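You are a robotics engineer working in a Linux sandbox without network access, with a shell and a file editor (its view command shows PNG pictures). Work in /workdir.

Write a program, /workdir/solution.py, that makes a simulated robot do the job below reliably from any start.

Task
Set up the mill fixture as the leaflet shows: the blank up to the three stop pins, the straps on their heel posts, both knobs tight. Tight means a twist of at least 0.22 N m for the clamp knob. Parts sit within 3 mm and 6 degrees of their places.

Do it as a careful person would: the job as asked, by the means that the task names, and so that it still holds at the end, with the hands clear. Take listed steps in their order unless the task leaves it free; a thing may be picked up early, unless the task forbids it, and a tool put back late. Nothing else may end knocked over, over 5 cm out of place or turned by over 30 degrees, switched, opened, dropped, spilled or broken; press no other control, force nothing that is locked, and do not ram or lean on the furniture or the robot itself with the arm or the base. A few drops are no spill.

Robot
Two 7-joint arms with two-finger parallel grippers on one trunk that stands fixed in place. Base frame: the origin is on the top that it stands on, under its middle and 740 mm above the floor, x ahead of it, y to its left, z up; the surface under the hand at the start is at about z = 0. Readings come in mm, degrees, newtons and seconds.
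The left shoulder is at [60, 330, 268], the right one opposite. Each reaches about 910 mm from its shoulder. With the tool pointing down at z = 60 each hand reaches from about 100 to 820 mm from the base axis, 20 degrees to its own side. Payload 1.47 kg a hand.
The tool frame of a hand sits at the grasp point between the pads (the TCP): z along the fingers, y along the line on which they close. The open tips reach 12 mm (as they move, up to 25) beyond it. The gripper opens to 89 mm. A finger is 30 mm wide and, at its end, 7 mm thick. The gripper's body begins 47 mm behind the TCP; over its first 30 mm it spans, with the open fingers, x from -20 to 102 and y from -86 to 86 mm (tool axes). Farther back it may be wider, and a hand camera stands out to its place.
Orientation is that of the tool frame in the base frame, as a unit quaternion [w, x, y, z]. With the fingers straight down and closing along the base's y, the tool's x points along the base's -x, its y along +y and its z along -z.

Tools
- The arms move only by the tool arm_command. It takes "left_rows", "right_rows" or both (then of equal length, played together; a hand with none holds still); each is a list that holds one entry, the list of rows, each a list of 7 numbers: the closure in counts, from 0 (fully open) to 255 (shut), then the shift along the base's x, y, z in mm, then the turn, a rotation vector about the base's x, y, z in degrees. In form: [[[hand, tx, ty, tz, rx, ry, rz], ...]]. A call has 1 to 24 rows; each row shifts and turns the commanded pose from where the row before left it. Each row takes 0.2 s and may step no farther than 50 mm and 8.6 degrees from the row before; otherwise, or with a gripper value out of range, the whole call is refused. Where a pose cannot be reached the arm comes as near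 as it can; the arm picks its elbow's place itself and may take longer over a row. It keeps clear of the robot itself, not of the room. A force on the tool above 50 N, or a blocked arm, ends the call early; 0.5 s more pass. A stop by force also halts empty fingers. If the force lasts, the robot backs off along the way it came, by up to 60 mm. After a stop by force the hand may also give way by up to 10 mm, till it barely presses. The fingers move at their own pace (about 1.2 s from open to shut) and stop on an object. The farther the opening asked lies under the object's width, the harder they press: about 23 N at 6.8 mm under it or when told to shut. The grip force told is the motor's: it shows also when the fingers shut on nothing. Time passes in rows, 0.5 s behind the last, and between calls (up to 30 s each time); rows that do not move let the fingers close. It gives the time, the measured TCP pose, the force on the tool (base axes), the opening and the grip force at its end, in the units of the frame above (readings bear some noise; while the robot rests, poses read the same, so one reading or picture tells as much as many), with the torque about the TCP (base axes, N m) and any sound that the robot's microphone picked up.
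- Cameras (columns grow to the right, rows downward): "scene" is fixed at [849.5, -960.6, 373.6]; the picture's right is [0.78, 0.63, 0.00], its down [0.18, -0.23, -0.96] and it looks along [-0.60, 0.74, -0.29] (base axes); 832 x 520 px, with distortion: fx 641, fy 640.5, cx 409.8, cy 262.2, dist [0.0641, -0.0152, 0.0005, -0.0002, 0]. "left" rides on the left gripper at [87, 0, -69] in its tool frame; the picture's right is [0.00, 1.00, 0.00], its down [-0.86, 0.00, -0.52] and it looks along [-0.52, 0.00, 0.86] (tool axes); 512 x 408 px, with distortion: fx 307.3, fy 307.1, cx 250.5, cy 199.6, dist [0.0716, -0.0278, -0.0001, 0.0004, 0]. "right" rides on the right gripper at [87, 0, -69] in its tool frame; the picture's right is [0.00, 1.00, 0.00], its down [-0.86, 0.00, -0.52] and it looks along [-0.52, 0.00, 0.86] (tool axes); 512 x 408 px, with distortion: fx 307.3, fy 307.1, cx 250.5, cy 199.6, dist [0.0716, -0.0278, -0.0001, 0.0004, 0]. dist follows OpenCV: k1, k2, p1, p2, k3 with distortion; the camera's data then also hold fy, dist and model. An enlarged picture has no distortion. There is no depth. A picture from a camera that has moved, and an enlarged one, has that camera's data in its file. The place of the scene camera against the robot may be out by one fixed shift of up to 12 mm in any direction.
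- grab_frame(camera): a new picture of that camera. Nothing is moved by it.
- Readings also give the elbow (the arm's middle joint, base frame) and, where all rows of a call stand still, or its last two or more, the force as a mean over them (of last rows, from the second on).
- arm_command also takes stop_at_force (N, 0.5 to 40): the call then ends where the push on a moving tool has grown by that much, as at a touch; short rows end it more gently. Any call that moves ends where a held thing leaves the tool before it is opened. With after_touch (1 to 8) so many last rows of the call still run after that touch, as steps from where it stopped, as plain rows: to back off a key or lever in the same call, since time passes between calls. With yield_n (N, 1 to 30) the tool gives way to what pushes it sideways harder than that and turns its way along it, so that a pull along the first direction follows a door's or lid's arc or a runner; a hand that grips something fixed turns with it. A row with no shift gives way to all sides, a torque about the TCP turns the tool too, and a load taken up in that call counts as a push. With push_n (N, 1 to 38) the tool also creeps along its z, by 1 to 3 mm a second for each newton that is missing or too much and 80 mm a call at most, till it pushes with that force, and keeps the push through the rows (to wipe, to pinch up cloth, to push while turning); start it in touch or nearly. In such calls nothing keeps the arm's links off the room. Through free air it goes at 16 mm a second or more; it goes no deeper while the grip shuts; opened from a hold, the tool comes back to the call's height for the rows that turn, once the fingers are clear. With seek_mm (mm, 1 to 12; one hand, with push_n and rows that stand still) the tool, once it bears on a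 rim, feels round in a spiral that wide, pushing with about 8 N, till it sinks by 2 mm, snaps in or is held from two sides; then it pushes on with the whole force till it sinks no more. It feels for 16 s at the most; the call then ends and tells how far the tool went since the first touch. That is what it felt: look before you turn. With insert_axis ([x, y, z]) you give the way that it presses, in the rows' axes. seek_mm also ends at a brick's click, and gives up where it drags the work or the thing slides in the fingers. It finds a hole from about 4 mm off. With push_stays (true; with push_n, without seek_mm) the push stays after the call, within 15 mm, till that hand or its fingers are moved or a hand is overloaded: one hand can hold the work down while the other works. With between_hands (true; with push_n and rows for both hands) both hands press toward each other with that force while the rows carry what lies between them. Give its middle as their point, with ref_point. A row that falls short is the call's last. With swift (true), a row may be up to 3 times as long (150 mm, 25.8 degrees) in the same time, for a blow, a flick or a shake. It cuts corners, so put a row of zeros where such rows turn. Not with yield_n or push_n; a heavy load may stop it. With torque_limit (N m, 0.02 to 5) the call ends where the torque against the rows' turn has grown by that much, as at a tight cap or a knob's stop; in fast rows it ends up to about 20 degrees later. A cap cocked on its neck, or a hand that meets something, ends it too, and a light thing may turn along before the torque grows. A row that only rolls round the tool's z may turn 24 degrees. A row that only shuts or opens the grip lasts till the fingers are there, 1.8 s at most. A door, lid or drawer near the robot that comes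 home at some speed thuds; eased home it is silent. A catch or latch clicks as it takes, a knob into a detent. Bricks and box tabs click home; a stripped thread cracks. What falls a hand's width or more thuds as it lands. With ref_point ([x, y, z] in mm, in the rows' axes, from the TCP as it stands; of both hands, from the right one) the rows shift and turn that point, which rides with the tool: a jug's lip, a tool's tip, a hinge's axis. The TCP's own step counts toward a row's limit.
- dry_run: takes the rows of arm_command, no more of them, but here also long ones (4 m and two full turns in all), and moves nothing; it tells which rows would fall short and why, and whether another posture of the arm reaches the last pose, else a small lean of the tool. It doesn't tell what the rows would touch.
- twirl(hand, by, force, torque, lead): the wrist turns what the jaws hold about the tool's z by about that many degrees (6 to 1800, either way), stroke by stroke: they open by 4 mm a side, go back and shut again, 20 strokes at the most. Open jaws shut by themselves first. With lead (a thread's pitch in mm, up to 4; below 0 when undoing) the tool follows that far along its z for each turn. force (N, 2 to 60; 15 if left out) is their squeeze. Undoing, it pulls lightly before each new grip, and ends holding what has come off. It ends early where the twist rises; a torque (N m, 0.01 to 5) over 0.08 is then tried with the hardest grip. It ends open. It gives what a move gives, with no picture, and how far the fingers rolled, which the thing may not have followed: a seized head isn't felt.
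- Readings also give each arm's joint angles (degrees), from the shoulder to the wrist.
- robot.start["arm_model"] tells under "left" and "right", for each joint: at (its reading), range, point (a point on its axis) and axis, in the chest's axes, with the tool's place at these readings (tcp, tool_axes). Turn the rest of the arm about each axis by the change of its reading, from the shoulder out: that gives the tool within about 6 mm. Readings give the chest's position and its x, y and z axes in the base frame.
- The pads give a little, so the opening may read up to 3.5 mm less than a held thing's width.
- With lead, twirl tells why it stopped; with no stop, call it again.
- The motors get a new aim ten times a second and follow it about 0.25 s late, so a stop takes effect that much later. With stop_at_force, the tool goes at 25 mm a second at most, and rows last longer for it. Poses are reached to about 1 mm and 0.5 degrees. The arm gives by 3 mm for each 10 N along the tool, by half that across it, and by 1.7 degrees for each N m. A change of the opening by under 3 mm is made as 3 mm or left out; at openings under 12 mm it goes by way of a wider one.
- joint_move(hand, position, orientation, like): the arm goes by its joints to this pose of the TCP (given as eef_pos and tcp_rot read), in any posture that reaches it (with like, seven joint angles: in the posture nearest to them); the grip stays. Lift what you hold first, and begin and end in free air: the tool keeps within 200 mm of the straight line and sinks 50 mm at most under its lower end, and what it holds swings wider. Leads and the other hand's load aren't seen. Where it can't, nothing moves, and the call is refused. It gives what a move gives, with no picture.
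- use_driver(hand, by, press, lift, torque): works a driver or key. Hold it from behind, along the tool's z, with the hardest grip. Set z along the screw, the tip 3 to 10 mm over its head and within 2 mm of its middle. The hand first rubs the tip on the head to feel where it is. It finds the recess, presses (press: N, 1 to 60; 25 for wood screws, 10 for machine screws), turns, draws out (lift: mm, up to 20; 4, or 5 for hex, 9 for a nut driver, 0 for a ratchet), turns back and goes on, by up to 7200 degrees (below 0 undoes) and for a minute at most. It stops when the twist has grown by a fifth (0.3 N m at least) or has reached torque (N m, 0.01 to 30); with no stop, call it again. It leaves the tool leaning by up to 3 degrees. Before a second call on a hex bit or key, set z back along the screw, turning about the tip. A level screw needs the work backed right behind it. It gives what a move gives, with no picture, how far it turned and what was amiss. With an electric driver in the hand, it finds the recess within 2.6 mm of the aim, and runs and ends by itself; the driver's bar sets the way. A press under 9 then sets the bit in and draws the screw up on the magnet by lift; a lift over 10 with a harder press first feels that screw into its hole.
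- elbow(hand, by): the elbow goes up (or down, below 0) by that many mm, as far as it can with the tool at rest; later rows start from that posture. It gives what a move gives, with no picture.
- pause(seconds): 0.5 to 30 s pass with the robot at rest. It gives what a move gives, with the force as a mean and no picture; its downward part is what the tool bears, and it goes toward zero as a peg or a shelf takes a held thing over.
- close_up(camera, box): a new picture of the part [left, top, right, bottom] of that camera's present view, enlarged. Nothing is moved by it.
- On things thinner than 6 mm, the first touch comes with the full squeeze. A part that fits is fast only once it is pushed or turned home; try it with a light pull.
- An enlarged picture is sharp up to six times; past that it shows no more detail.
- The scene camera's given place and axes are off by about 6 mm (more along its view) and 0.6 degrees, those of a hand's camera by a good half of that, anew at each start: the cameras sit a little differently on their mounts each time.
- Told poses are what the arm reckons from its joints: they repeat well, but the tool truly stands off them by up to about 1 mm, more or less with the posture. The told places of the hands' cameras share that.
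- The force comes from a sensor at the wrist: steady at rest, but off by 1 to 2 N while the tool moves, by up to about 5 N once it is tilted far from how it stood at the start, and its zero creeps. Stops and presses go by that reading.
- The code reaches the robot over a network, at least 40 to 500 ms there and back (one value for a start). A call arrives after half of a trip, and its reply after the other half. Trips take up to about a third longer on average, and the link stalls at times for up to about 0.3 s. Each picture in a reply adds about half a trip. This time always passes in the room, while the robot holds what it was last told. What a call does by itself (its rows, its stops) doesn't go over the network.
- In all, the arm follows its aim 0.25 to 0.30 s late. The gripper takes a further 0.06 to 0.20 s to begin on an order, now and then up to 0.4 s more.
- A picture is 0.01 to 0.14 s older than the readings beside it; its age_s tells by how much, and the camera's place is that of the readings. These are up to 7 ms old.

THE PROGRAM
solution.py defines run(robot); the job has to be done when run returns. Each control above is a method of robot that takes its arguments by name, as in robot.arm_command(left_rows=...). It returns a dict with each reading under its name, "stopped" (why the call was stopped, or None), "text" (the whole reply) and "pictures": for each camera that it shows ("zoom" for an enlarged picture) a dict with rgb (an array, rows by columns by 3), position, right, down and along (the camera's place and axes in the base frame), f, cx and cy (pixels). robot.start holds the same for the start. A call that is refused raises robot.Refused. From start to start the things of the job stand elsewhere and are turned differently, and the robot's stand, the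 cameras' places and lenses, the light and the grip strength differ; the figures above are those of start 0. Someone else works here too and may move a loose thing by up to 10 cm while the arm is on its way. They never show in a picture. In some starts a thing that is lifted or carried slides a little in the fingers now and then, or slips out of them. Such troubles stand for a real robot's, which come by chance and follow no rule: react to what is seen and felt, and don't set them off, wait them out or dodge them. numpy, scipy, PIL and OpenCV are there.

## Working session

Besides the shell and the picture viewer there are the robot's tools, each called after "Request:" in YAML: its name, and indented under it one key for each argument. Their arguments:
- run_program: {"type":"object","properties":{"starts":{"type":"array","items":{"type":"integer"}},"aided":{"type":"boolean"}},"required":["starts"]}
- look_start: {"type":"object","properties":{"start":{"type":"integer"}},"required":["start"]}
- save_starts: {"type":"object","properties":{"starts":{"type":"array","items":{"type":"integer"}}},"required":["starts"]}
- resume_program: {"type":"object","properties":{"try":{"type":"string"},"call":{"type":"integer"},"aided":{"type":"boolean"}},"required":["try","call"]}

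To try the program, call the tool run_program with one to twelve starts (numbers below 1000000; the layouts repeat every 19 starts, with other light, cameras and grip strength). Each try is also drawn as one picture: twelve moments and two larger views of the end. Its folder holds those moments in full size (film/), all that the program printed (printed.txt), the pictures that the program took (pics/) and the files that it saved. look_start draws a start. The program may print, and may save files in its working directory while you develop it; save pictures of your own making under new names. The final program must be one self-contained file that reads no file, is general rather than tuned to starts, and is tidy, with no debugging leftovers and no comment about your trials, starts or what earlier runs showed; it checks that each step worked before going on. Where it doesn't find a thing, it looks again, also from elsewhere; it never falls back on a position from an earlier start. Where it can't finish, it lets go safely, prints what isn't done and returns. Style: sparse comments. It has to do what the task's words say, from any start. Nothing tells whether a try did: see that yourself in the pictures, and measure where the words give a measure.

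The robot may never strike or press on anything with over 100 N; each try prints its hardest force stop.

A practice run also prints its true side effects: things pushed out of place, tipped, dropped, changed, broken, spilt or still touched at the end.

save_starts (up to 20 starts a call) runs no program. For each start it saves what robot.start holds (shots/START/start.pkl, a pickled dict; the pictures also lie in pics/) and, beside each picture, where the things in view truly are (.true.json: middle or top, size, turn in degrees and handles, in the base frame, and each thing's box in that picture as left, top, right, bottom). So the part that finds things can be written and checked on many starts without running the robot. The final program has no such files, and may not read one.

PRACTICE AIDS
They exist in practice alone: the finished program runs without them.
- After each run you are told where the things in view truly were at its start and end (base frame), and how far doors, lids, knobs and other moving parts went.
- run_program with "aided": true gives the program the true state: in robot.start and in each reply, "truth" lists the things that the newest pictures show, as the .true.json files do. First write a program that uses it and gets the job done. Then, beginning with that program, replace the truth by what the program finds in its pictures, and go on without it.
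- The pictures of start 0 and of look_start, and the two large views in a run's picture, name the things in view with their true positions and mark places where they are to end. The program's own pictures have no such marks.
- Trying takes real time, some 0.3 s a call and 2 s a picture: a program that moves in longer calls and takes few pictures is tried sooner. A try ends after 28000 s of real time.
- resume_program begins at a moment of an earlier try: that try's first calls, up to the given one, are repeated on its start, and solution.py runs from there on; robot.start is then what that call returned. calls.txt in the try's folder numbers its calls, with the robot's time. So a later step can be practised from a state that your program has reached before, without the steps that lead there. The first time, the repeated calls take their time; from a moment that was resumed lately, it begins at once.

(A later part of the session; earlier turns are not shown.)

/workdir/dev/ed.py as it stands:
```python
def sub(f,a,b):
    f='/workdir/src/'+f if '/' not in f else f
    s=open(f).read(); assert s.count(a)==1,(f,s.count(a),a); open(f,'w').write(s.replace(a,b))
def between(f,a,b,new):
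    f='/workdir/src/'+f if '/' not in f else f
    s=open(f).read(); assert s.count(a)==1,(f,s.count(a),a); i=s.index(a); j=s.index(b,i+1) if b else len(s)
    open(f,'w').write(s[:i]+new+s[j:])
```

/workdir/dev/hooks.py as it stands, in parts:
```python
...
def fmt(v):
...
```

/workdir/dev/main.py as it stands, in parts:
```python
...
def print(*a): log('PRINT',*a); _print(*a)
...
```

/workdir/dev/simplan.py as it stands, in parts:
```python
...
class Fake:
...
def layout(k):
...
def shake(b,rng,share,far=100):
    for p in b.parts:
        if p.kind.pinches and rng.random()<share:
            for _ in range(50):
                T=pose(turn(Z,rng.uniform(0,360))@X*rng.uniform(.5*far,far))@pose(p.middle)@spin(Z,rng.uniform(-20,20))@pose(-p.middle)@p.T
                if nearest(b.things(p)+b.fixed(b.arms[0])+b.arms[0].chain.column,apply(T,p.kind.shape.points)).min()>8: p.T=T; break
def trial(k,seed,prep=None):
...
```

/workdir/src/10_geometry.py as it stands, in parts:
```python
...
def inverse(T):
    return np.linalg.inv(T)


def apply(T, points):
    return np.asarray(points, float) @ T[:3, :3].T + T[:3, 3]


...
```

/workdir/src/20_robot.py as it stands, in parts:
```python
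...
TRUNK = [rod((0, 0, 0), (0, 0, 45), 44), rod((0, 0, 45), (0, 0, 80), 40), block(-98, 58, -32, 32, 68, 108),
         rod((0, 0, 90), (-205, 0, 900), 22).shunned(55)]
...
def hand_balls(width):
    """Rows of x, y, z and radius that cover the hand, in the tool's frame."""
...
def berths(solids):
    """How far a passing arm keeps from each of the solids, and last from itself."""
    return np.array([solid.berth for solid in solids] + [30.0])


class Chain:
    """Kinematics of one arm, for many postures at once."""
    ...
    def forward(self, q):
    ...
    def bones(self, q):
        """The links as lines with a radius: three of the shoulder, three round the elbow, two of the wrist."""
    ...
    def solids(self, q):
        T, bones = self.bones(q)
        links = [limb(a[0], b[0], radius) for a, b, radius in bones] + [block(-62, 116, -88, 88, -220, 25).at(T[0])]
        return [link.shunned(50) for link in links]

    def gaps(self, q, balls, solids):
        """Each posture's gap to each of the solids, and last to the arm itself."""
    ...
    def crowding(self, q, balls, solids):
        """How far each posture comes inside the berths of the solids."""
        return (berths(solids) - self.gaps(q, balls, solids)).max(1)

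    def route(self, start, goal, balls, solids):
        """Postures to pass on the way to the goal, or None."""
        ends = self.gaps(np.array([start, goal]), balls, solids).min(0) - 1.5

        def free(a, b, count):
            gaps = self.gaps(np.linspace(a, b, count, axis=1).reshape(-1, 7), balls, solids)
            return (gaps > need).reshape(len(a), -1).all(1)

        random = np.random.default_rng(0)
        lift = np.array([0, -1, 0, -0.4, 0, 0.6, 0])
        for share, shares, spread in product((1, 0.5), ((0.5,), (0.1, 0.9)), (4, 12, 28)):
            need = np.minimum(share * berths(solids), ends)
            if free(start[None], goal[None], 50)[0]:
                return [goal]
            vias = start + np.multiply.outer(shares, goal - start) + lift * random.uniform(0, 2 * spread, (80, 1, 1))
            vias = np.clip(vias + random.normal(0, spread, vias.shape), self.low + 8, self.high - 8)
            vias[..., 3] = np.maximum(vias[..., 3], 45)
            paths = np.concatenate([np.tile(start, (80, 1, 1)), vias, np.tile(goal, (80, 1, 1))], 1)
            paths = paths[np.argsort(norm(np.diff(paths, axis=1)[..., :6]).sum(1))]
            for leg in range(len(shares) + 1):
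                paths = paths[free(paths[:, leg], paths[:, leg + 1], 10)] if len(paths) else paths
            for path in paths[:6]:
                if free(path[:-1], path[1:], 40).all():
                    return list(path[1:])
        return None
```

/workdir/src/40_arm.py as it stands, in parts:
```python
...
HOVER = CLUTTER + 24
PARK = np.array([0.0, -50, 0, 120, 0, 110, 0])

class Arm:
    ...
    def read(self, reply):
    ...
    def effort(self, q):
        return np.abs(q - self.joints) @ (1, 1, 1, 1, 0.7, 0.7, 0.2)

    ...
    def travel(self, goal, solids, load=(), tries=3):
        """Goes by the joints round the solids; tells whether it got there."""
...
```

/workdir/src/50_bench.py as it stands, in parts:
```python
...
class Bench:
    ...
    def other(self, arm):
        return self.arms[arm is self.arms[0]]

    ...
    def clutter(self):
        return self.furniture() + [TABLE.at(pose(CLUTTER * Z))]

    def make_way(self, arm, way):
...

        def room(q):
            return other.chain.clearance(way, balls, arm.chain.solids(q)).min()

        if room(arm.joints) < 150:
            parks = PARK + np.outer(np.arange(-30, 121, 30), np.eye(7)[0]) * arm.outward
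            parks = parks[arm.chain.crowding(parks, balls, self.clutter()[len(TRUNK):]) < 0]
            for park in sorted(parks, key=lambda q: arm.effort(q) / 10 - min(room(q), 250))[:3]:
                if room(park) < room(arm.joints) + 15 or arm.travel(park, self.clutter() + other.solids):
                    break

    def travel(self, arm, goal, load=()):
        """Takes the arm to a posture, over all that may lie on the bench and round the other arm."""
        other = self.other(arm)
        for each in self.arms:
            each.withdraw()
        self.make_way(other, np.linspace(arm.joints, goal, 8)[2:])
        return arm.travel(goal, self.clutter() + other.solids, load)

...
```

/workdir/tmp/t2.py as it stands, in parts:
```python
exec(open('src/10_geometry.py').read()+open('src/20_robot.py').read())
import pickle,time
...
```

```bash
cd /workdir/tmp; cat > dbg2.py <<'E'
import sys; sys.argv=['x']
exec(open('/workdir/dev/simplan.py').read())
r=Fake(1); ch=r.ch['right']
print(ch.low,ch.high)
for q in ([0,-50,0,120,0,110,0],[0,-50,0,140,0,90,0],[0,-40,0,145,0,75,0],[0,-30,0,150,0,60,0],[0,-60,0,150,0,90,0],[0,-70,0,160,0,90,0],[0,-20,0,130,0,70,0]):
    T,b=ch.bones(np.array(q,float)); print(q,T[0,:3,3]-ch.shoulder*(1,1,0),'top',max(max(a[0,2],c[0,2])+rr for a,c,rr in b).round(),'back',min(min(a[0,0],c[0,0])-rr for a,c,rr in b).round()-60,'own',ch.gaps(np.array([q],float),hand_balls(OPEN),[TABLE]))
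for k in range(19):
    P,L,parts=layout(k); Pi=inverse(P)
    print(k,fmt(P),'shoulders in plate frame',apply(Pi,[r.ch['left'].shoulder,r.ch['right'].shoulder])[:,:2].round().tolist(),'leaflet',fmt(Pi@L))
E
python3 dbg2.py
```

```text
[-175. -116. -175.   -3. -175.  -95. -175.] [175. 118. 175. 181. 175. 178. 175.]
[0, -50, 0, 120, 0, 110, 0] [180.6  -0.1 439.7] top 735.0 back -271.0 own [[218.   76.7]]
[0, -50, 0, 140, 0, 90, 0] [227.7  -0.1 327.3] top 624.0 back -271.0 own [[218.   77.6]]
[0, -40, 0, 145, 0, 75, 0] [278.7  -0.1 265.7] top 634.0 back -236.0 own [[218.   77.6]]
[0, -30, 0, 150, 0, 60, 0] [310.3  -0.1 197.1] top 631.0 back -196.0 own [[185.1  77.6]]
[0, -60, 0, 150, 0, 90, 0] [190.9  -0.1 290.7] top 587.0 back -300.0 own [[218.   77.6]]
[0, -70, 0, 160, 0, 90, 0] [161.   -0.1 248.3] top 545.0 back -321.0 own [[218.   43.5]]
[0, -20, 0, 130, 0, 70, 0] [373.4  -0.1 270.2] top 661.0 back -151.0 own [[218.   77.6]]
0 <415.6 -290.9 -0.1 y-44.7 z(0.00 0.00 1.00)> shoulders in plate frame [[-690.0, 191.0], [-225.0, -278.0]] leaflet <21.0 191.7 0.1 y2.2 z(0.00 0.00 1.00)>
1 <345.5 219.8 -0.9 y-134.7 z(0.00 0.00 1.00)> shoulders in plate frame [[123.0, -280.0], [592.0, 184.0]] leaflet <56.5 194.5 0.9 y2.3 z(0.00 0.00 1.00)>
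2 <345.7 220.9 -0.4 y-134.5 z(0.00 0.00 1.00)> shoulders in plate frame [[123.0, -280.0], [593.0, 183.0]] leaflet <-45.1 216.3 0.4 y1.2 z(0.00 0.00 1.00)>
3 <415.4 220.2 0.1 y-135.1 z(0.00 0.00 1.00)> shoulders in plate frame [[174.0, -329.0], [640.0, 138.0]] leaflet <86.0 139.5 -0.1 y7.5 z(0.00 0.00 1.00)>
4 <416.8 220.6 -0.3 y-135.8 z(0.00 0.00 1.00)> shoulders in plate frame [[179.0, -327.0], [640.0, 145.0]] leaflet <114.8 151.2 0.3 y2.2 z(0.00 0.00 1.00)>
5 <415.6 -221.6 -0.2 y-45.4 z(0.00 0.00 1.00)> shoulders in plate frame [[-643.0, 134.0], [-172.0, -329.0]] leaflet <-9.5 212.0 0.2 y-0.1 z(0.00 0.00 1.00)>
6 <345.3 220.8 -0.3 y-134.7 z(0.00 0.00 1.00)> shoulders in plate frame [[123.0, -280.0], [592.0, 185.0]] leaflet <35.4 103.6 0.3 y-2.4 z(0.00 0.00 1.00)>
7 <416.2 220.6 -0.1 y-135.0 z(0.00 0.00 1.00)> shoulders in plate frame [[175.0, -329.0], [641.0, 138.0]] leaflet <98.5 164.6 0.1 y5.8 z(0.00 0.00 1.00)>
8 <415.8 221.0 -0.5 y-135.0 z(0.00 0.00 1.00)> shoulders in plate frame [[175.0, -329.0], [641.0, 138.0]] leaflet <64.0 189.0 0.5 y-0.9 z(0.00 0.00 1.00)>
9 <344.2 149.7 0.1 y-134.7 z(0.00 0.00 1.00)> shoulders in plate frame [[72.0, -329.0], [541.0, 135.0]] leaflet <-21.6 220.6 -0.1 y5.7 z(0.00 0.00 1.00)>
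10 <273.4 79.9 -0.2 y-134.7 z(0.00 0.00 1.00)> shoulders in plate frame [[-27.0, -328.0], [441.0, 137.0]] leaflet <-108.6 212.3 0.2 y-1.9 z(0.00 0.00 1.00)>
11 <274.1 79.2 0.1 y-135.1 z(0.00 0.00 1.00)> shoulders in plate frame [[-26.0, -329.0], [441.0, 138.0]] leaflet <-54.7 190.5 -0.1 y3.6 z(0.00 0.00 1.00)>
12 <344.7 150.9 0.0 y-134.9 z(0.00 0.00 1.00)> shoulders in plate frame [[74.0, -328.0], [542.0, 138.0]] leaflet <24.1 214.0 -0.0 y5.5 z(0.00 0.00 1.00)>
13 <238.2 49.5 0.0 y-90.3 z(0.00 0.00 1.00)> shoulders in plate frame [[-280.0, -180.0], [380.0, -177.0]] leaflet <-99.5 183.2 -0.0 y0.7 z(0.00 0.00 1.00)>
14 <275.4 -149.5 0.4 y-45.7 z(0.00 0.00 1.00)> shoulders in plate frame [[-494.0, 181.0], [-21.0, -280.0]] leaflet <76.7 194.1 -0.4 y-1.9 z(0.00 0.00 1.00)>
15 <237.5 150.8 0.2 y-89.0 z(0.00 0.00 1.00)> shoulders in plate frame [[-182.0, -174.0], [478.0, -186.0]] leaflet <36.0 202.0 -0.2 y-0.7 z(0.00 0.00 1.00)>
16 <415.2 221.0 -0.7 y-135.0 z(0.00 0.00 1.00)> shoulders in plate frame [[174.0, -328.0], [641.0, 138.0]] leaflet <-19.9 198.0 0.7 y8.4 z(0.00 0.00 1.00)>
17 <275.2 78.5 0.6 y-135.7 z(0.00 0.00 1.00)> shoulders in plate frame [[-21.0, -330.0], [439.0, 142.0]] leaflet <-82.3 196.7 -0.6 y9.2 z(0.00 0.00 1.00)>
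18 <344.9 149.9 -0.3 y-134.9 z(0.00 0.00 1.00)> shoulders in plate frame [[74.0, -329.0], [541.0, 137.0]] leaflet <65.8 206.9 0.3 y6.5 z(0.00 0.00 1.00)>
```

```bash
cd /workdir; python3 - <<'E'
exec(open('/workdir/dev/ed.py').read())
sub('40_arm.py',"PARK = np.array([0.0, -50, 0, 120, 0, 110, 0])","PARK = np.array([0.0, -50, 0, 132, 0, 98, 0])")
sub('20_robot.py',"""        ends = self.gaps(np.array([start, goal]), balls, solids).min(0) - 1.5
""","""        ends = self.gaps(np.array([start, goal]), balls, solids)
        if ends[1].min() < 0:
            return None
""")
sub('20_robot.py',"need = np.minimum(share * berths(solids), ends)","need = np.minimum(share * berths(solids), ends.min(0) - 1.5)")
between('50_bench.py',"        def room(q):\n","    def travel(self, arm, goal, load=()):","""        def room(q):
            return other.chain.gaps(way, balls, arm.chain.solids(q))[:, :-1].min()

        if room(arm.joints) < 150:
            parks = np.array([PARK + (swing * arm.outward, fold, 0, fold, 0, -2 * fold, 0)
                              for swing in range(-30, 121, 30) for fold in (0, 18)])
            parks = parks[arm.chain.crowding(parks, balls, self.clutter()[len(TRUNK):]) < 0]
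            for park in sorted(parks, key=lambda q: arm.effort(q) / 10 - min(room(q), 250))[:3]:
                if room(park) < room(arm.joints) + 15 or arm.travel(park, self.clutter() + other.solids):
                    break

""")
E
cd tmp; (timeout 560 python3 ../dev/simplan.py "range(0,19,2)" "[0]" > a.txt 2>&1 &  timeout 560 python3 ../dev/simplan.py "range(1,19,2)" "[0]" > b.txt 2>&1; wait); cat a.txt b.txt | cut -c1-500
```

```text
0 0 t51 swing 1571 (1, 'joint', 21) 
2 0 t39 swing 1437 (8, 'line', 2) STUCK the pin cannot be taken where it lies pin<537.0 323.0 0.0 y-103.0 z(0.00 0.00 1.00)>
4 0 t46 swing 1829 (6, 'line', 2) 
6 0 t35 swing 2232 (-2, 'line', 14) strap 2: the arm found no way to the strap; knob:aside30
8 0 t37 swing 1875 (11, 'line', 10) knob:aside26
10 0 t50 swing 2404 (-12, 'line', 13) 
12 0 t47 swing 2290 (1, 'joint', 21) 
14 0 t185 swing 2100 (11, 'joint', 6) stop pin 3: the arm found no way to the pin; blank:95; blank: the arm found no way to the blank; blank:126; blank:150; STUCK gave up on the blank blank<-123.4 24.8 0.0 y179.2 z(0.00 0.00 1.00)>; heel post 2: the arm found no way to the post; knob 1: the arm found no way to the knob; knob:aside14; knob 2: the arm found no way to the knob; height puck: the arm found no way to the puck
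16 0 t27 swing 1094 (0, 'line', 21) 
18 0 t35 swing 1733 (13, 'line', 13) 
1 0 t30 swing 1475 (6, 'line', 2) 
3 0 t32 swing 1830 (12, 'joint', 21) knob:aside2; pin:aside40; pin:135
5 0 t82 swing 1618 (20, 'joint', 6) stop pin 1: the pin cannot be brought to its place
7 0 t26 swing 1832 (20, 'line', 4) pin:aside23; pin:125; post:97
9 0 t45 swing 1868 (10, 'line', 2) 
11 0 t46 swing 1976 (7, 'line', 2) STUCK the strap cannot be taken where it lies strap<50.8 -54.6 0.0 y49.5 z(0.00 0.00 1.00)>
13 0 t63 swing 2932 (-12, 'line', 14) 
15 0 t76 swing 2448 (8, 'line', 10) stop pin 3: the arm found no way to the pin
17 0 t47 swing 2147 (7, 'line', 10) strap:118; knob 2: the arm found no way to the knob; knob:111; knob:140; knob:158; knob:194; knob:223; knob:244; STUCK gave up on the knob 2 knob<137.2 -198.9 0.0 y-5.9 z(0.00 0.00 1.00)>
```

```bash
cd /workdir/tmp; cat > dbg1.py <<'E'
import sys; A=sys.argv[1:]; sys.argv=['x']
exec(open('/workdir/dev/simplan.py').read())
_r=Chain.route
def r(s,a,b,balls,solids):
    t=time.time(); p=_r(s,a,b,balls,solids)
    g=s.gaps(np.array([a,b]),balls,solids)
    if p is None: _b.print('  route',s.shoulder[1],a.round(),b.round(),s.forward(b)[0][0,:3,3].round(),'%.1fs'%(time.time()-t),(g).argmin(1),(g).min(1).round(),'joints',[x.joints.round().tolist() for x in J[0].arms])
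    return p
Chain.route=r
J=[None]
def prep(b,rng):
    J[0]=b
    if len(A)>1: shake(b,rng,.7)
    _b.print(' '.join(fmt(p) for p in b.parts))
for k in eval(A[0]): trial(k,int(A[1]) if len(A)>1 else 0,prep)
E
(timeout 560 python3 dbg1.py "[14]" > a.txt 2>&1 &  timeout 560 python3 dbg1.py "[17,15,5,6,2]" > b.txt 2>&1; wait); cat a.txt b.txt | cut -c1-700
```

```text
knob<434.7 -140.8 0.0 y29.2 z(0.00 0.00 1.00)> knob<247.2 -373.7 0.0 y47.8 z(0.00 0.00 1.00)> strap<404.6 -367.2 0.0 y3.6 z(0.00 0.00 1.00)> post<219.5 -251.6 0.0 y0.0 z(0.00 0.00 1.00)> pin<119.6 -107.0 0.0 y0.0 z(0.00 0.00 1.00)> puck<157.8 166.4 0.0 y0.0 z(0.00 0.00 1.00)> blank<-123.4 24.8 0.0 y179.2 z(0.00 0.00 1.00)> post<320.0 -38.5 0.0 y0.0 z(0.00 0.00 1.00)> pin<293.9 31.0 0.0 y0.0 z(0.00 0.00 1.00)> pin<134.1 220.2 0.0 y0.0 z(0.00 0.00 1.00)> strap<637.9 -309.1 0.0 y34.0 z(0.00 0.00 1.00)> rack<668.7 -896.5 0.0 y44.9 z(0.00 0.00 1.00)>
  route 330.0 [ 64.  12.  -1. 120.   0.  49.  48.] [-120.  -32.    0.  150.    0.   62.    0.] [-92. 593. 205.] 4.9s [13 26] [24. 78.] joints [[64.0, 12.0, -1.0, 120.0, 0.0, 49.0, 48.0], [0.0, -50.0, 0.0, 132.0, 0.0, 98.0, 0.0]]
  route -330.0 [  0. -50.   0. 132.   0.  98.   0.] [ 78.  21.  -1. 105.  19.  55.  82.] [132. 221. 147.] 0.0s [26 22] [ 78. -34.] joints [[64.0, 12.0, -1.0, 120.0, 0.0, 49.0, 48.0], [0.0, -50.0, 0.0, 132.0, 0.0, 98.0, 0.0]]
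  route 330.0 [ 55.  14.  -0. 121.  44.  41.  80.] [140.  10.   0. 122. -20.  73. -31.] [-186.   26.  135.] 3.5s [13 13] [26. 27.] joints [[55.0, 14.0, -0.0, 121.0, 44.0, 41.0, 80.0], [-120.0, -32.0, 0.0, 150.0, 0.0, 62.0, 0.0]]
  route 330.0 [ 55.  14.  -0. 121.  44.  41.  80.] [141.  10.  -1. 122. -20.  73. 149.] [-186.   26.  135.] 2.8s [13 13] [26. 27.] joints [[55.0, 14.0, -0.0, 121.0, 44.0, 41.0, 80.0], [-120.0, -32.0, 0.0, 150.0, 0.0, 62.0, 0.0]]
  route 330.0 [ 55.  14.  -0. 121.  44.  41.  80.] [-120.  -32.    0.  150.    0.   62.    0.] [-92. 593. 205.] 3.2s [13 26] [26. 78.] joints [[55.0, 14.0, -0.0, 121.0, 44.0, 41.0, 80.0], [-120.0, -32.0, 0.0, 150.0, 0.0, 62.0, 0.0]]
  route -330.0 [-120.  -32.    0.  150.    0.   62.    0.] [137.  19.   0. 109. -20.  76. -33.] [-208.   26.  135.] 3.8s [26 13] [78. 27.] joints [[-120.0, -50.0, 0.0, 132.0, 0.0, 98.0, 0.0], [-120.0, -32.0, 0.0, 150.0, 0.0, 62.0, 0.0]]
  route -330.0 [-120.  -32.    0.  150.    0.   62.    0.] [137.  19.   0. 109. -20.  76. -33.] [-208.   26.  135.] 5.2s [26 13] [78. 27.] joints [[-120.0, -32.0, 0.0, 150.0, 0.0, 62.0, 0.0], [-120.0, -32.0, 0.0, 150.0, 0.0, 62.0, 0.0]]
  route -330.0 [-120.  -32.    0.  150.    0.   62.    0.] [137.  19.   0. 109. -20.  76. -33.] [-208.   26.  135.] 3.8s [26 13] [78. 27.] joints [[-120.0, -32.0, 0.0, 150.0, 0.0, 62.0, 0.0], [-120.0, -32.0, 0.0, 150.0, 0.0, 62.0, 0.0]]
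  route -330.0 [-120.  -32.    0.  150.    0.   62.    0.] [137.  19.   0. 109. -20.  76. -33.] [-208.   26.  135.] 3.9s [26 13] [78. 27.] joints [[-120.0, -32.0, 0.0, 150.0, 0.0, 62.0, 0.0], [-120.0, -32.0, 0.0, 150.0, 0.0, 62.0, 0.0]]
  route -330.0 [-120.  -32.    0.  150.    0.   62.    0.] [137.  19.   0. 109. -20.  76. -33.] [-208.   26.  135.] 3.9s [26 13] [78. 27.] joints [[-120.0, -32.0, 0.0, 150.0, 0.0, 62.0, 0.0], [-120.0, -32.0, 0.0, 150.0, 0.0, 62.0, 0.0]]
  route -330.0 [-120.  -32.    0.  150.    0.   62.    0.] [137.  19.   0. 109. -20.  76. -33.] [-208.   26.  135.] 4.0s [26 13] [78. 27.] joints [[-120.0, -32.0, 0.0, 150.0, 0.0, 62.0, 0.0], [-120.0, -32.0, 0.0, 150.0, 0.0, 62.0, 0.0]]
  route -330.0 [-120.  -32.    0.  150.    0.   62.    0.] [137.  19.   0. 109. -20.  76. -33.] [-208.   26.  135.] 4.0s [26 13] [78. 27.] joints [[-120.0, -32.0, 0.0, 150.0, 0.0, 62.0, 0.0], [-120.0, -32.0, 0.0, 150.0, 0.0, 62.0, 0.0]]
  route -330.0 [-120.  -32.    0.  150.    0.   62.    0.] [137.  19.   0. 109. -20.  76. -33.] [-208.   26.  135.] 3.9s [26 13] [78. 27.] joints [[-120.0, -32.0, 0.0, 150.0, 0.0, 62.0, 0.0], [-120.0, -32.0, 0.0, 150.0, 0.0, 62.0, 0.0]]
  route 330.0 [-120.  -32.    0.  150.    0.   62.    0.] [75. 30.  0. 90. -0. 60. -0.] [ 220. -252.  146.] 3.4s [26 17] [78. 14.] joints [[-120.0, -32.0, 0.0, 150.0, 0.0, 62.0, 0.0], [-30.0, -32.0, 0.0, 150.0, 0.0, 62.0, 0.0]]
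  route 330.0 [-120.  -32.    0.  150.    0.   62.    0.] [  72.   30.    3.   90.   -2.   60. -134.] [ 220. -252.  146.] 3.2s [26 17] [78.  6.] joints [[-120.0, -32.0, 0.0, 150.0, 0.0, 62.0, 0.0], [-30.0, -32.0, 0.0, 150.0, 0.0, 62.0, 0.0]]
  route 330.0 [-120.  -32.    0.  150.    0.   62.    0.] [52. 30. -0. 91.  0. 59.  9.] [ 435. -141.  136.] 3.4s [26 13] [78. 32.] joints [[-120.0, -32.0, 0.0, 150.0, 0.0, 62.0, 0.0], [-60.0, -32.0, 0.0, 150.0, 0.0, 62.0, 0.0]]
  route 330.0 [-120.  -32.    0.  150.    0.   62.    0.] [ 72. -27.   0. 158.   0.  48.  11.] [154.  46. 136.] 3.4s [26 13] [78. 32.] joints [[-120.0, -32.0, 0.0, 150.0, 0.0, 62.0, 0.0], [0.0, -32.0, 0.0, 150.0, 0.0, 62.0, 0.0]]
  route -330.0 [  61.  -29.   -9.  162.   -6.   47. -145.] [ 79.  12.  -0. 116.   0.  52.  19.] [158. 166. 146.] 0.0s [13 19] [22. -6.] joints [[-120.0, -32.0, 0.0, 150.0, 0.0, 62.0, 0.0], [61.0, -29.0, -9.0, 162.0, -6.0, 47.0, -145.0]]
  route -330.0 [  61.  -29.   -9.  162.   -6.   47. -145.] [  78.   12.    1.  116.   -0.   52. -101.] [158. 166. 146.] 0.0s [13 19] [22. -6.] joints [[-120.0, -32.0, 0.0, 150.0, 0.0, 62.0, 0.0], [61.0, -29.0, -9.0, 162.0, -6.0, 47.0, -145.0]]
14 0 t171 swing 2100 (11, 'joint', 6) stop pin 3: the arm found no way to the pin; blank:95; blank: the arm found no way to the blank; blank:126; blank:150; STUCK gave up on the blank blank<-123.4 24.8 0.0 y179.2 z(0.00 0.00 1.00)>; heel post 2: the arm found no way to the post; knob 1: the arm found no way to the knob; knob:aside14; knob 2: the arm found no way to the knob; height puck: the arm found no way to the puck
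rack<496.7 225.3 0.0 y44.2 z(0.00 0.00 1.00)> knob<132.3 106.5 0.0 y27.5 z(0.00 0.00 1.00)> puck<571.7 210.7 0.0 y0.0 z(0.00 0.00 1.00)> blank<221.7 272.0 0.0 y48.1 z(0.00 0.00 1.00)> post<378.1 240.0 0.0 y0.0 z(0.00 0.00 1.00)> pin<221.6 202.5 0.0 y0.0 z(0.00 0.00 1.00)> pin<436.4 512.5 0.0 y0.0 z(0.00 0.00 1.00)> knob<137.2 -198.9 0.0 y-5.9 z(0.00 0.00 1.00)> strap<149.6 -271.4 0.0 y42.8 z(0.00 0.00 1.00)> strap<137.7 -112.1 0.0 y29.9 z(0.00 0.00 1.00)> post<633.6 297.7 0.0 y0.0 z(0.00 0.00 1.00)> pin<625.6 351.6 0.0 y0.0 z(0.00 0.00 1.00)>
  route 330.2 [ 58. -16.   3. 152.   1.  44. 148.] [ 83.  18.  -1. 110.   0.  52.  75.] [ 137. -199.  136.] 0.0s [13 17] [23. -7.] joints [[58.0, -16.0, 3.0, 152.0, 1.0, 44.0, 148.0], [0.0, -50.0, 0.0, 132.0, 0.0, 98.0, 0.0]]
  route 330.2 [ 58. -16.   3. 152.   1.  44. 148.] [  80.   18.    2.  110.   -1.   52. -104.] [ 137. -199.  136.] 0.0s [13 17] [23. -7.] joints [[58.0, -16.0, 3.0, 152.0, 1.0, 44.0, 148.0], [0.0, -50.0, 0.0, 132.0, 0.0, 98.0, 0.0]]
  route 330.2 [ 58. -16.   3. 152.   1.  44. 148.] [ 84.  18.  -2. 110.   1.  52. 147.] [ 137. -199.  136.] 0.0s [13 18] [ 23. -15.] joints [[58.0, -16.0, 3.0, 152.0, 1.0, 44.0, 148.0], [0.0, -50.0, 0.0, 132.0, 0.0, 98.0, 0.0]]
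  route 330.2 [ 58. -16.   3. 152.   1.  44. 148.] [ 82.  18.  -0. 110.   0.  52.   4.] [ 137. -199.  136.] 0.0s [13 18] [ 23. -11.] joints [[58.0, -16.0, 3.0, 152.0, 1.0, 44.0, 148.0], [0.0, -50.0, 0.0, 132.0, 0.0, 98.0, 0.0]]
  route 330.2 [ 58. -16.   3. 152.   1.  44. 148.] [  80.   18.    2.  110.   -1.   52. -140.] [ 137. -199.  136.] 0.0s [13 18] [ 23. -12.] joints [[58.0, -16.0, 3.0, 152.0, 1.0, 44.0, 148.0], [0.0, -50.0, 0.0, 132.0, 0.0, 98.0, 0.0]]
  route 330.2 [ 58. -16.   3. 152.   1.  44. 148.] [ 83.  18.  -2. 110.   1.  52. 111.] [ 137. -199.  136.] 0.0s [13 17] [ 23. -25.] joints [[58.0, -16.0, 3.0, 152.0, 1.0, 44.0, 148.0], [0.0, -50.0, 0.0, 132.0, 0.0, 98.0, 0.0]]
  route 330.2 [ 58. -16.   3. 152.   1.  44. 148.] [ 82.  18.  -1. 110.   0.  52.  40.] [ 137. -199.  136.] 0.0s [13 17] [ 23. -12.] joints [[58.0, -16.0, 3.0, 152.0, 1.0, 44.0, 148.0], [0.0, -50.0, 0.0, 132.0, 0.0, 98.0, 0.0]]
  route 330.2 [ 58. -16.   3. 152.   1.  44. 148.] [  80.   18.    2.  110.   -1.   52. -104.] [ 137. -199.  136.] 0.0s [13 17] [23. -7.] joints [[58.0, -16.0, 3.0, 152.0, 1.0, 44.0, 148.0], [0.0, -50.0, 0.0, 132.0, 0.0, 98.0, 0.0]]
  route 330.2 [ 58. -16.   3. 152.   1.  44. 148.] [ 84.  18.  -2. 110.   1.  52. 147.] [ 137. -199.  136.] 0.0s [13 18] [ 23. -15.] joints [[58.0, -16.0, 3.0, 152.0, 1.0, 44.0, 148.0], [0.0, -50.0, 0.0, 132.0, 0.0, 98.0, 0.0]]
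  route 330.2 [ 58. -16.   3. 152.   1.  44. 148.] [ 82.  18.  -0. 110.   0.  52.   4.] [ 137. -199.  136.] 0.0s [13 18] [ 23. -11.] joints [[58.0, -16.0, 3.0, 152.0, 1.0, 44.0, 148.0], [0.0, -50.0, 0.0, 132.0, 0.0, 98.0, 0.0]]
17 0 t45 swing 2147 (7, 'line', 10) strap:118; knob 2: the arm found no way to the knob; knob:111; knob:140; knob:158; knob:194; knob:223; knob:244; STUCK gave up on the knob 2 knob<137.2 -198.9 0.0 y-5.9 z(0.00 0.00 1.00)>
knob<341.5 93.0 0.0 y-11.7 z(0.00 0.00 1.00)> knob<123.8 66.6 0.0 y18.1 z(0.00 0.00 1.00)> strap<113.0 -168.1 0.0 y98.8 z(0.00 0.00 1.00)> strap<41.1 121.2 0.0 y-15.9 z(0.00 0.00 1.00)> puck<406.0 180.7 0.0 y0.0 z(0.00 0.00 1.00)> pin<101.9 200.6 0.0 y0.0 z(0.00 0.00 1.00)> rack<288.7 409.1 0.0 y91.0 z(0.00 0.00 1.00)> blank<114.1 460.5 0.0 y41.1 z(0.00 0.00 1.00)> post<315.0 601.3 0.0 y0.0 z(0.00 0.00 1.00)> post<415.7 495.1 0.0 y0.0 z(0.00 0.00 1.00)> pin<366.6 261.1 0.0 y0.0 z(0.00 0.00 1.00)> pin<335.4 162.6 0.0 y0.0 z(0.00 0.00 1.00)>
  route -330.0 [ 30. -50.   0. 132.   0.  98.   0.] [  83.   17.    2.  110.   -1.   53. -154.] [102. 201. 144.] 0.0s [26 18] [78. -5.] joints [[30.0, -32.0, 0.0, 150.0, 0.0, 62.0, 0.0], [30.0, -50.0, 0.0, 132.0, 0.0, 98.0, 0.0]]
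15 0 t70 swing 2448 (8, 'line', 10) stop pin 3: the arm found no way to the pin
rack<268.5 -2.5 0.0 y134.6 z(0.00 0.00 1.00)> knob<413.0 -102.8 0.0 y42.6 z(0.00 0.00 1.00)> puck<461.7 -74.8 0.0 y0.0 z(0.00 0.00 1.00)> blank<357.7 -360.6 0.0 y85.0 z(0.00 0.00 1.00)> post<538.0 -105.6 0.0 y0.0 z(0.00 0.00 1.00)> post<312.3 86.8 0.0 y0.0 z(0.00 0.00 1.00)> pin<188.6 -103.0 0.0 y0.0 z(0.00 0.00 1.00)> pin<241.4 -67.4 0.0 y0.0 z(0.00 0.00 1.00)> pin<422.6 -6.2 0.0 y0.0 z(0.00 0.00 1.00)> knob<505.3 -519.0 0.0 y40.8 z(0.00 0.00 1.00)> strap<602.9 -201.3 0.0 y-27.5 z(0.00 0.00 1.00)> strap<639.8 -289.2 0.0 y-118.3 z(0.00 0.00 1.00)>
  route -330.0 [  0. -50.   0. 132.   0.  98.   0.] [-30. -50.   0. 132.   0.  98.   0.] [ 245. -437.  374.] 0.0s [25 25] [25. -5.] joints [[73.0, 3.0, 0.0, 128.0, 0.0, 49.0, -2.0], [0.0, -50.0, 0.0, 132.0, 0.0, 98.0, 0.0]]
  route -330.0 [  0. -50.   0. 132.   0.  98.   0.] [-60. -50.   0. 132.   0.  98.   0.] [ 167. -515.  374.] 0.0s [25 25] [ 25. -13.] joints [[73.0, 3.0, 0.0, 128.0, 0.0, 49.0, -2.0], [0.0, -50.0, 0.0, 132.0, 0.0, 98.0, 0.0]]
  route -330.0 [  0. -50.   0. 132.   0.  98.   0.] [-30. -32.   0. 150.   0.  62.   0.] [ 323. -482.  205.] 0.0s [25 25] [25. -5.] joints [[73.0, 3.0, 0.0, 128.0, 0.0, 49.0, -2.0], [0.0, -50.0, 0.0, 132.0, 0.0, 98.0, 0.0]]
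  route 330.0 [ 73.   3.   0. 128.   0.  49.  -2.] [58. 31. -0. 88.  0. 61. 13.] [ 382. -188.  145.] 0.0s [13 25] [24. -1.] joints [[73.0, 3.0, 0.0, 128.0, 0.0, 49.0, -2.0], [0.0, -50.0, 0.0, 132.0, 0.0, 98.0, 0.0]]
  route -330.0 [  0. -50.   0. 132.   0.  98.   0.] [-120.  -32.    0.  150.    0.   62.    0.] [ -92. -593.  205.] 3.0s [25 25] [25.  5.] joints [[73.0, 3.0, 0.0, 128.0, 0.0, 49.0, -2.0], [0.0, -50.0, 0.0, 132.0, 0.0, 98.0, 0.0]]
  route -330.0 [  0. -50.   0. 132.   0.  98.   0.] [-90. -32.   0. 150.   0.  62.   0.] [  60. -634.  205.] 0.0s [25 25] [ 25. -19.] joints [[73.0, 3.0, 0.0, 128.0, 0.0, 49.0, -2.0], [0.0, -50.0, 0.0, 132.0, 0.0, 98.0, 0.0]]
  route -330.0 [  0. -50.   0. 132.   0.  98.   0.] [-30. -50.   0. 132.   0.  98.   0.] [ 245. -437.  374.] 0.0s [25 25] [25. -5.] joints [[73.0, 3.0, 0.0, 128.0, 0.0, 49.0, -2.0], [0.0, -50.0, 0.0, 132.0, 0.0, 98.0, 0.0]]
  route 330.0 [ 73.   3.   0. 128.   0.  49.  -2.] [  55.   31.    4.   88.   -2.   61. -166.] [ 382. -188.  145.] 0.0s [13 25] [24. -1.] joints [[73.0, 3.0, 0.0, 128.0, 0.0, 49.0, -2.0], [0.0, -50.0, 0.0, 132.0, 0.0, 98.0, 0.0]]
  route 330.0 [56. 41. -0. 77.  0. 63. 10.] [-90. -50.   0. 132.   0.  98.   0.] [ 60. 544. 374.] 3.0s [13  7] [24. 46.] joints [[56.0, 41.0, -0.0, 77.0, 0.0, 63.0, 10.0], [-60.0, -32.0, 0.0, 150.0, 0.0, 62.0, 0.0]]
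5 0 t73 swing 1618 (20, 'joint', 6) stop pin 1: the pin cannot be brought to its place
rack<561.3 366.9 0.0 y45.2 z(0.00 0.00 1.00)> knob<230.4 319.8 0.0 y50.6 z(0.00 0.00 1.00)> blank<242.2 476.3 0.0 y2.6 z(0.00 0.00 1.00)> post<334.9 559.5 0.0 y0.0 z(0.00 0.00 1.00)> post<505.6 484.1 0.0 y0.0 z(0.00 0.00 1.00)> pin<477.6 518.2 0.0 y0.0 z(0.00 0.00 1.00)> pin<538.2 435.0 0.0 y0.0 z(0.00 0.00 1.00)> knob<93.2 -37.3 0.0 y57.4 z(0.00 0.00 1.00)> strap<141.5 -140.3 0.0 y170.2 z(0.00 0.00 1.00)> strap<185.8 92.9 0.0 y130.2 z(0.00 0.00 1.00)> puck<697.5 387.9 0.0 y0.0 z(0.00 0.00 1.00)> pin<610.0 244.0 0.0 y158.0 z(0.00 0.00 1.00)>
  route 330.1 [-90. -32.   0. 150.   0.  62.   0.] [ 81.   9.  -1. 124.   0.  48.  70.] [ 142. -140.  131.] 0.0s [26 25] [ 78. -19.] joints [[-90.0, -32.0, 0.0, 150.0, 0.0, 62.0, 0.0], [30.0, -50.0, 0.0, 132.0, 0.0, 98.0, 0.0]]
  route 330.1 [-90. -32.   0. 150.   0.  62.   0.] [  79.    9.    1.  124.   -0.   48. -109.] [ 142. -140.  131.] 0.0s [26 25] [ 78. -19.] joints [[-90.0, -32.0, 0.0, 150.0, 0.0, 62.0, 0.0], [30.0, -50.0, 0.0, 132.0, 0.0, 98.0, 0.0]]
  route -329.9 [ 67.  23.  -2. 104.   1.  53.  63.] [-120.  -50.    0.  132.    0.   98.    0.] [ -47. -515.  374.] 1.9s [13  7] [24. 46.] joints [[-60.0, -32.0, 0.0, 150.0, 0.0, 62.0, 0.0], [67.0, 23.0, -2.0, 104.0, 1.0, 53.0, 63.0]]
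6 0 t30 swing 2232 (-2, 'line', 14) strap 2: the arm found no way to the strap; knob:aside30
knob<245.8 -19.2 0.0 y28.0 z(0.00 0.00 1.00)> knob<168.0 3.9 0.0 y22.6 z(0.00 0.00 1.00)> strap<473.1 132.4 0.0 y-25.9 z(0.00 0.00 1.00)> post<371.4 54.9 0.0 y0.0 z(0.00 0.00 1.00)> post<250.6 359.7 0.0 y0.0 z(0.00 0.00 1.00)> strap<78.5 61.7 0.0 y-146.0 z(0.00 0.00 1.00)> puck<584.3 547.2 0.0 y0.0 z(0.00 0.00 1.00)> pin<493.2 564.2 0.0 y0.0 z(0.00 0.00 1.00)> rack<567.8 351.9 0.0 y43.2 z(0.00 0.00 1.00)> blank<708.5 358.7 0.0 y16.6 z(0.00 0.00 1.00)> pin<597.3 465.7 0.0 y0.0 z(0.00 0.00 1.00)> pin<537.0 323.0 0.0 y-103.0 z(0.00 0.00 1.00)>
  route -329.7 [ 30. -50.   0. 132.   0.  98.   0.] [-120.  -50.    0.  132.    0.   98.    0.] [ -47. -515.  374.] 1.9s [7 7] [46. 46.] joints [[31.0, -28.0, 2.0, 161.0, 1.0, 47.0, -24.0], [30.0, -50.0, 0.0, 132.0, 0.0, 98.0, 0.0]]
  route -329.7 [ 30. -50.   0. 132.   0.  98.   0.] [-120.  -50.    0.  132.    0.   98.    0.] [ -47. -515.  374.] 1.9s [ 7 25] [46. 20.] joints [[62.0, -6.0, 0.0, 140.0, 0.0, 46.0, -18.0], [30.0, -50.0, 0.0, 132.0, 0.0, 98.0, 0.0]]
2 0 t24 swing 1437 (8, 'line', 2) STUCK the pin cannot be taken where it lies pin<537.0 323.0 0.0 y-103.0 z(0.00 0.00 1.00)>
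```

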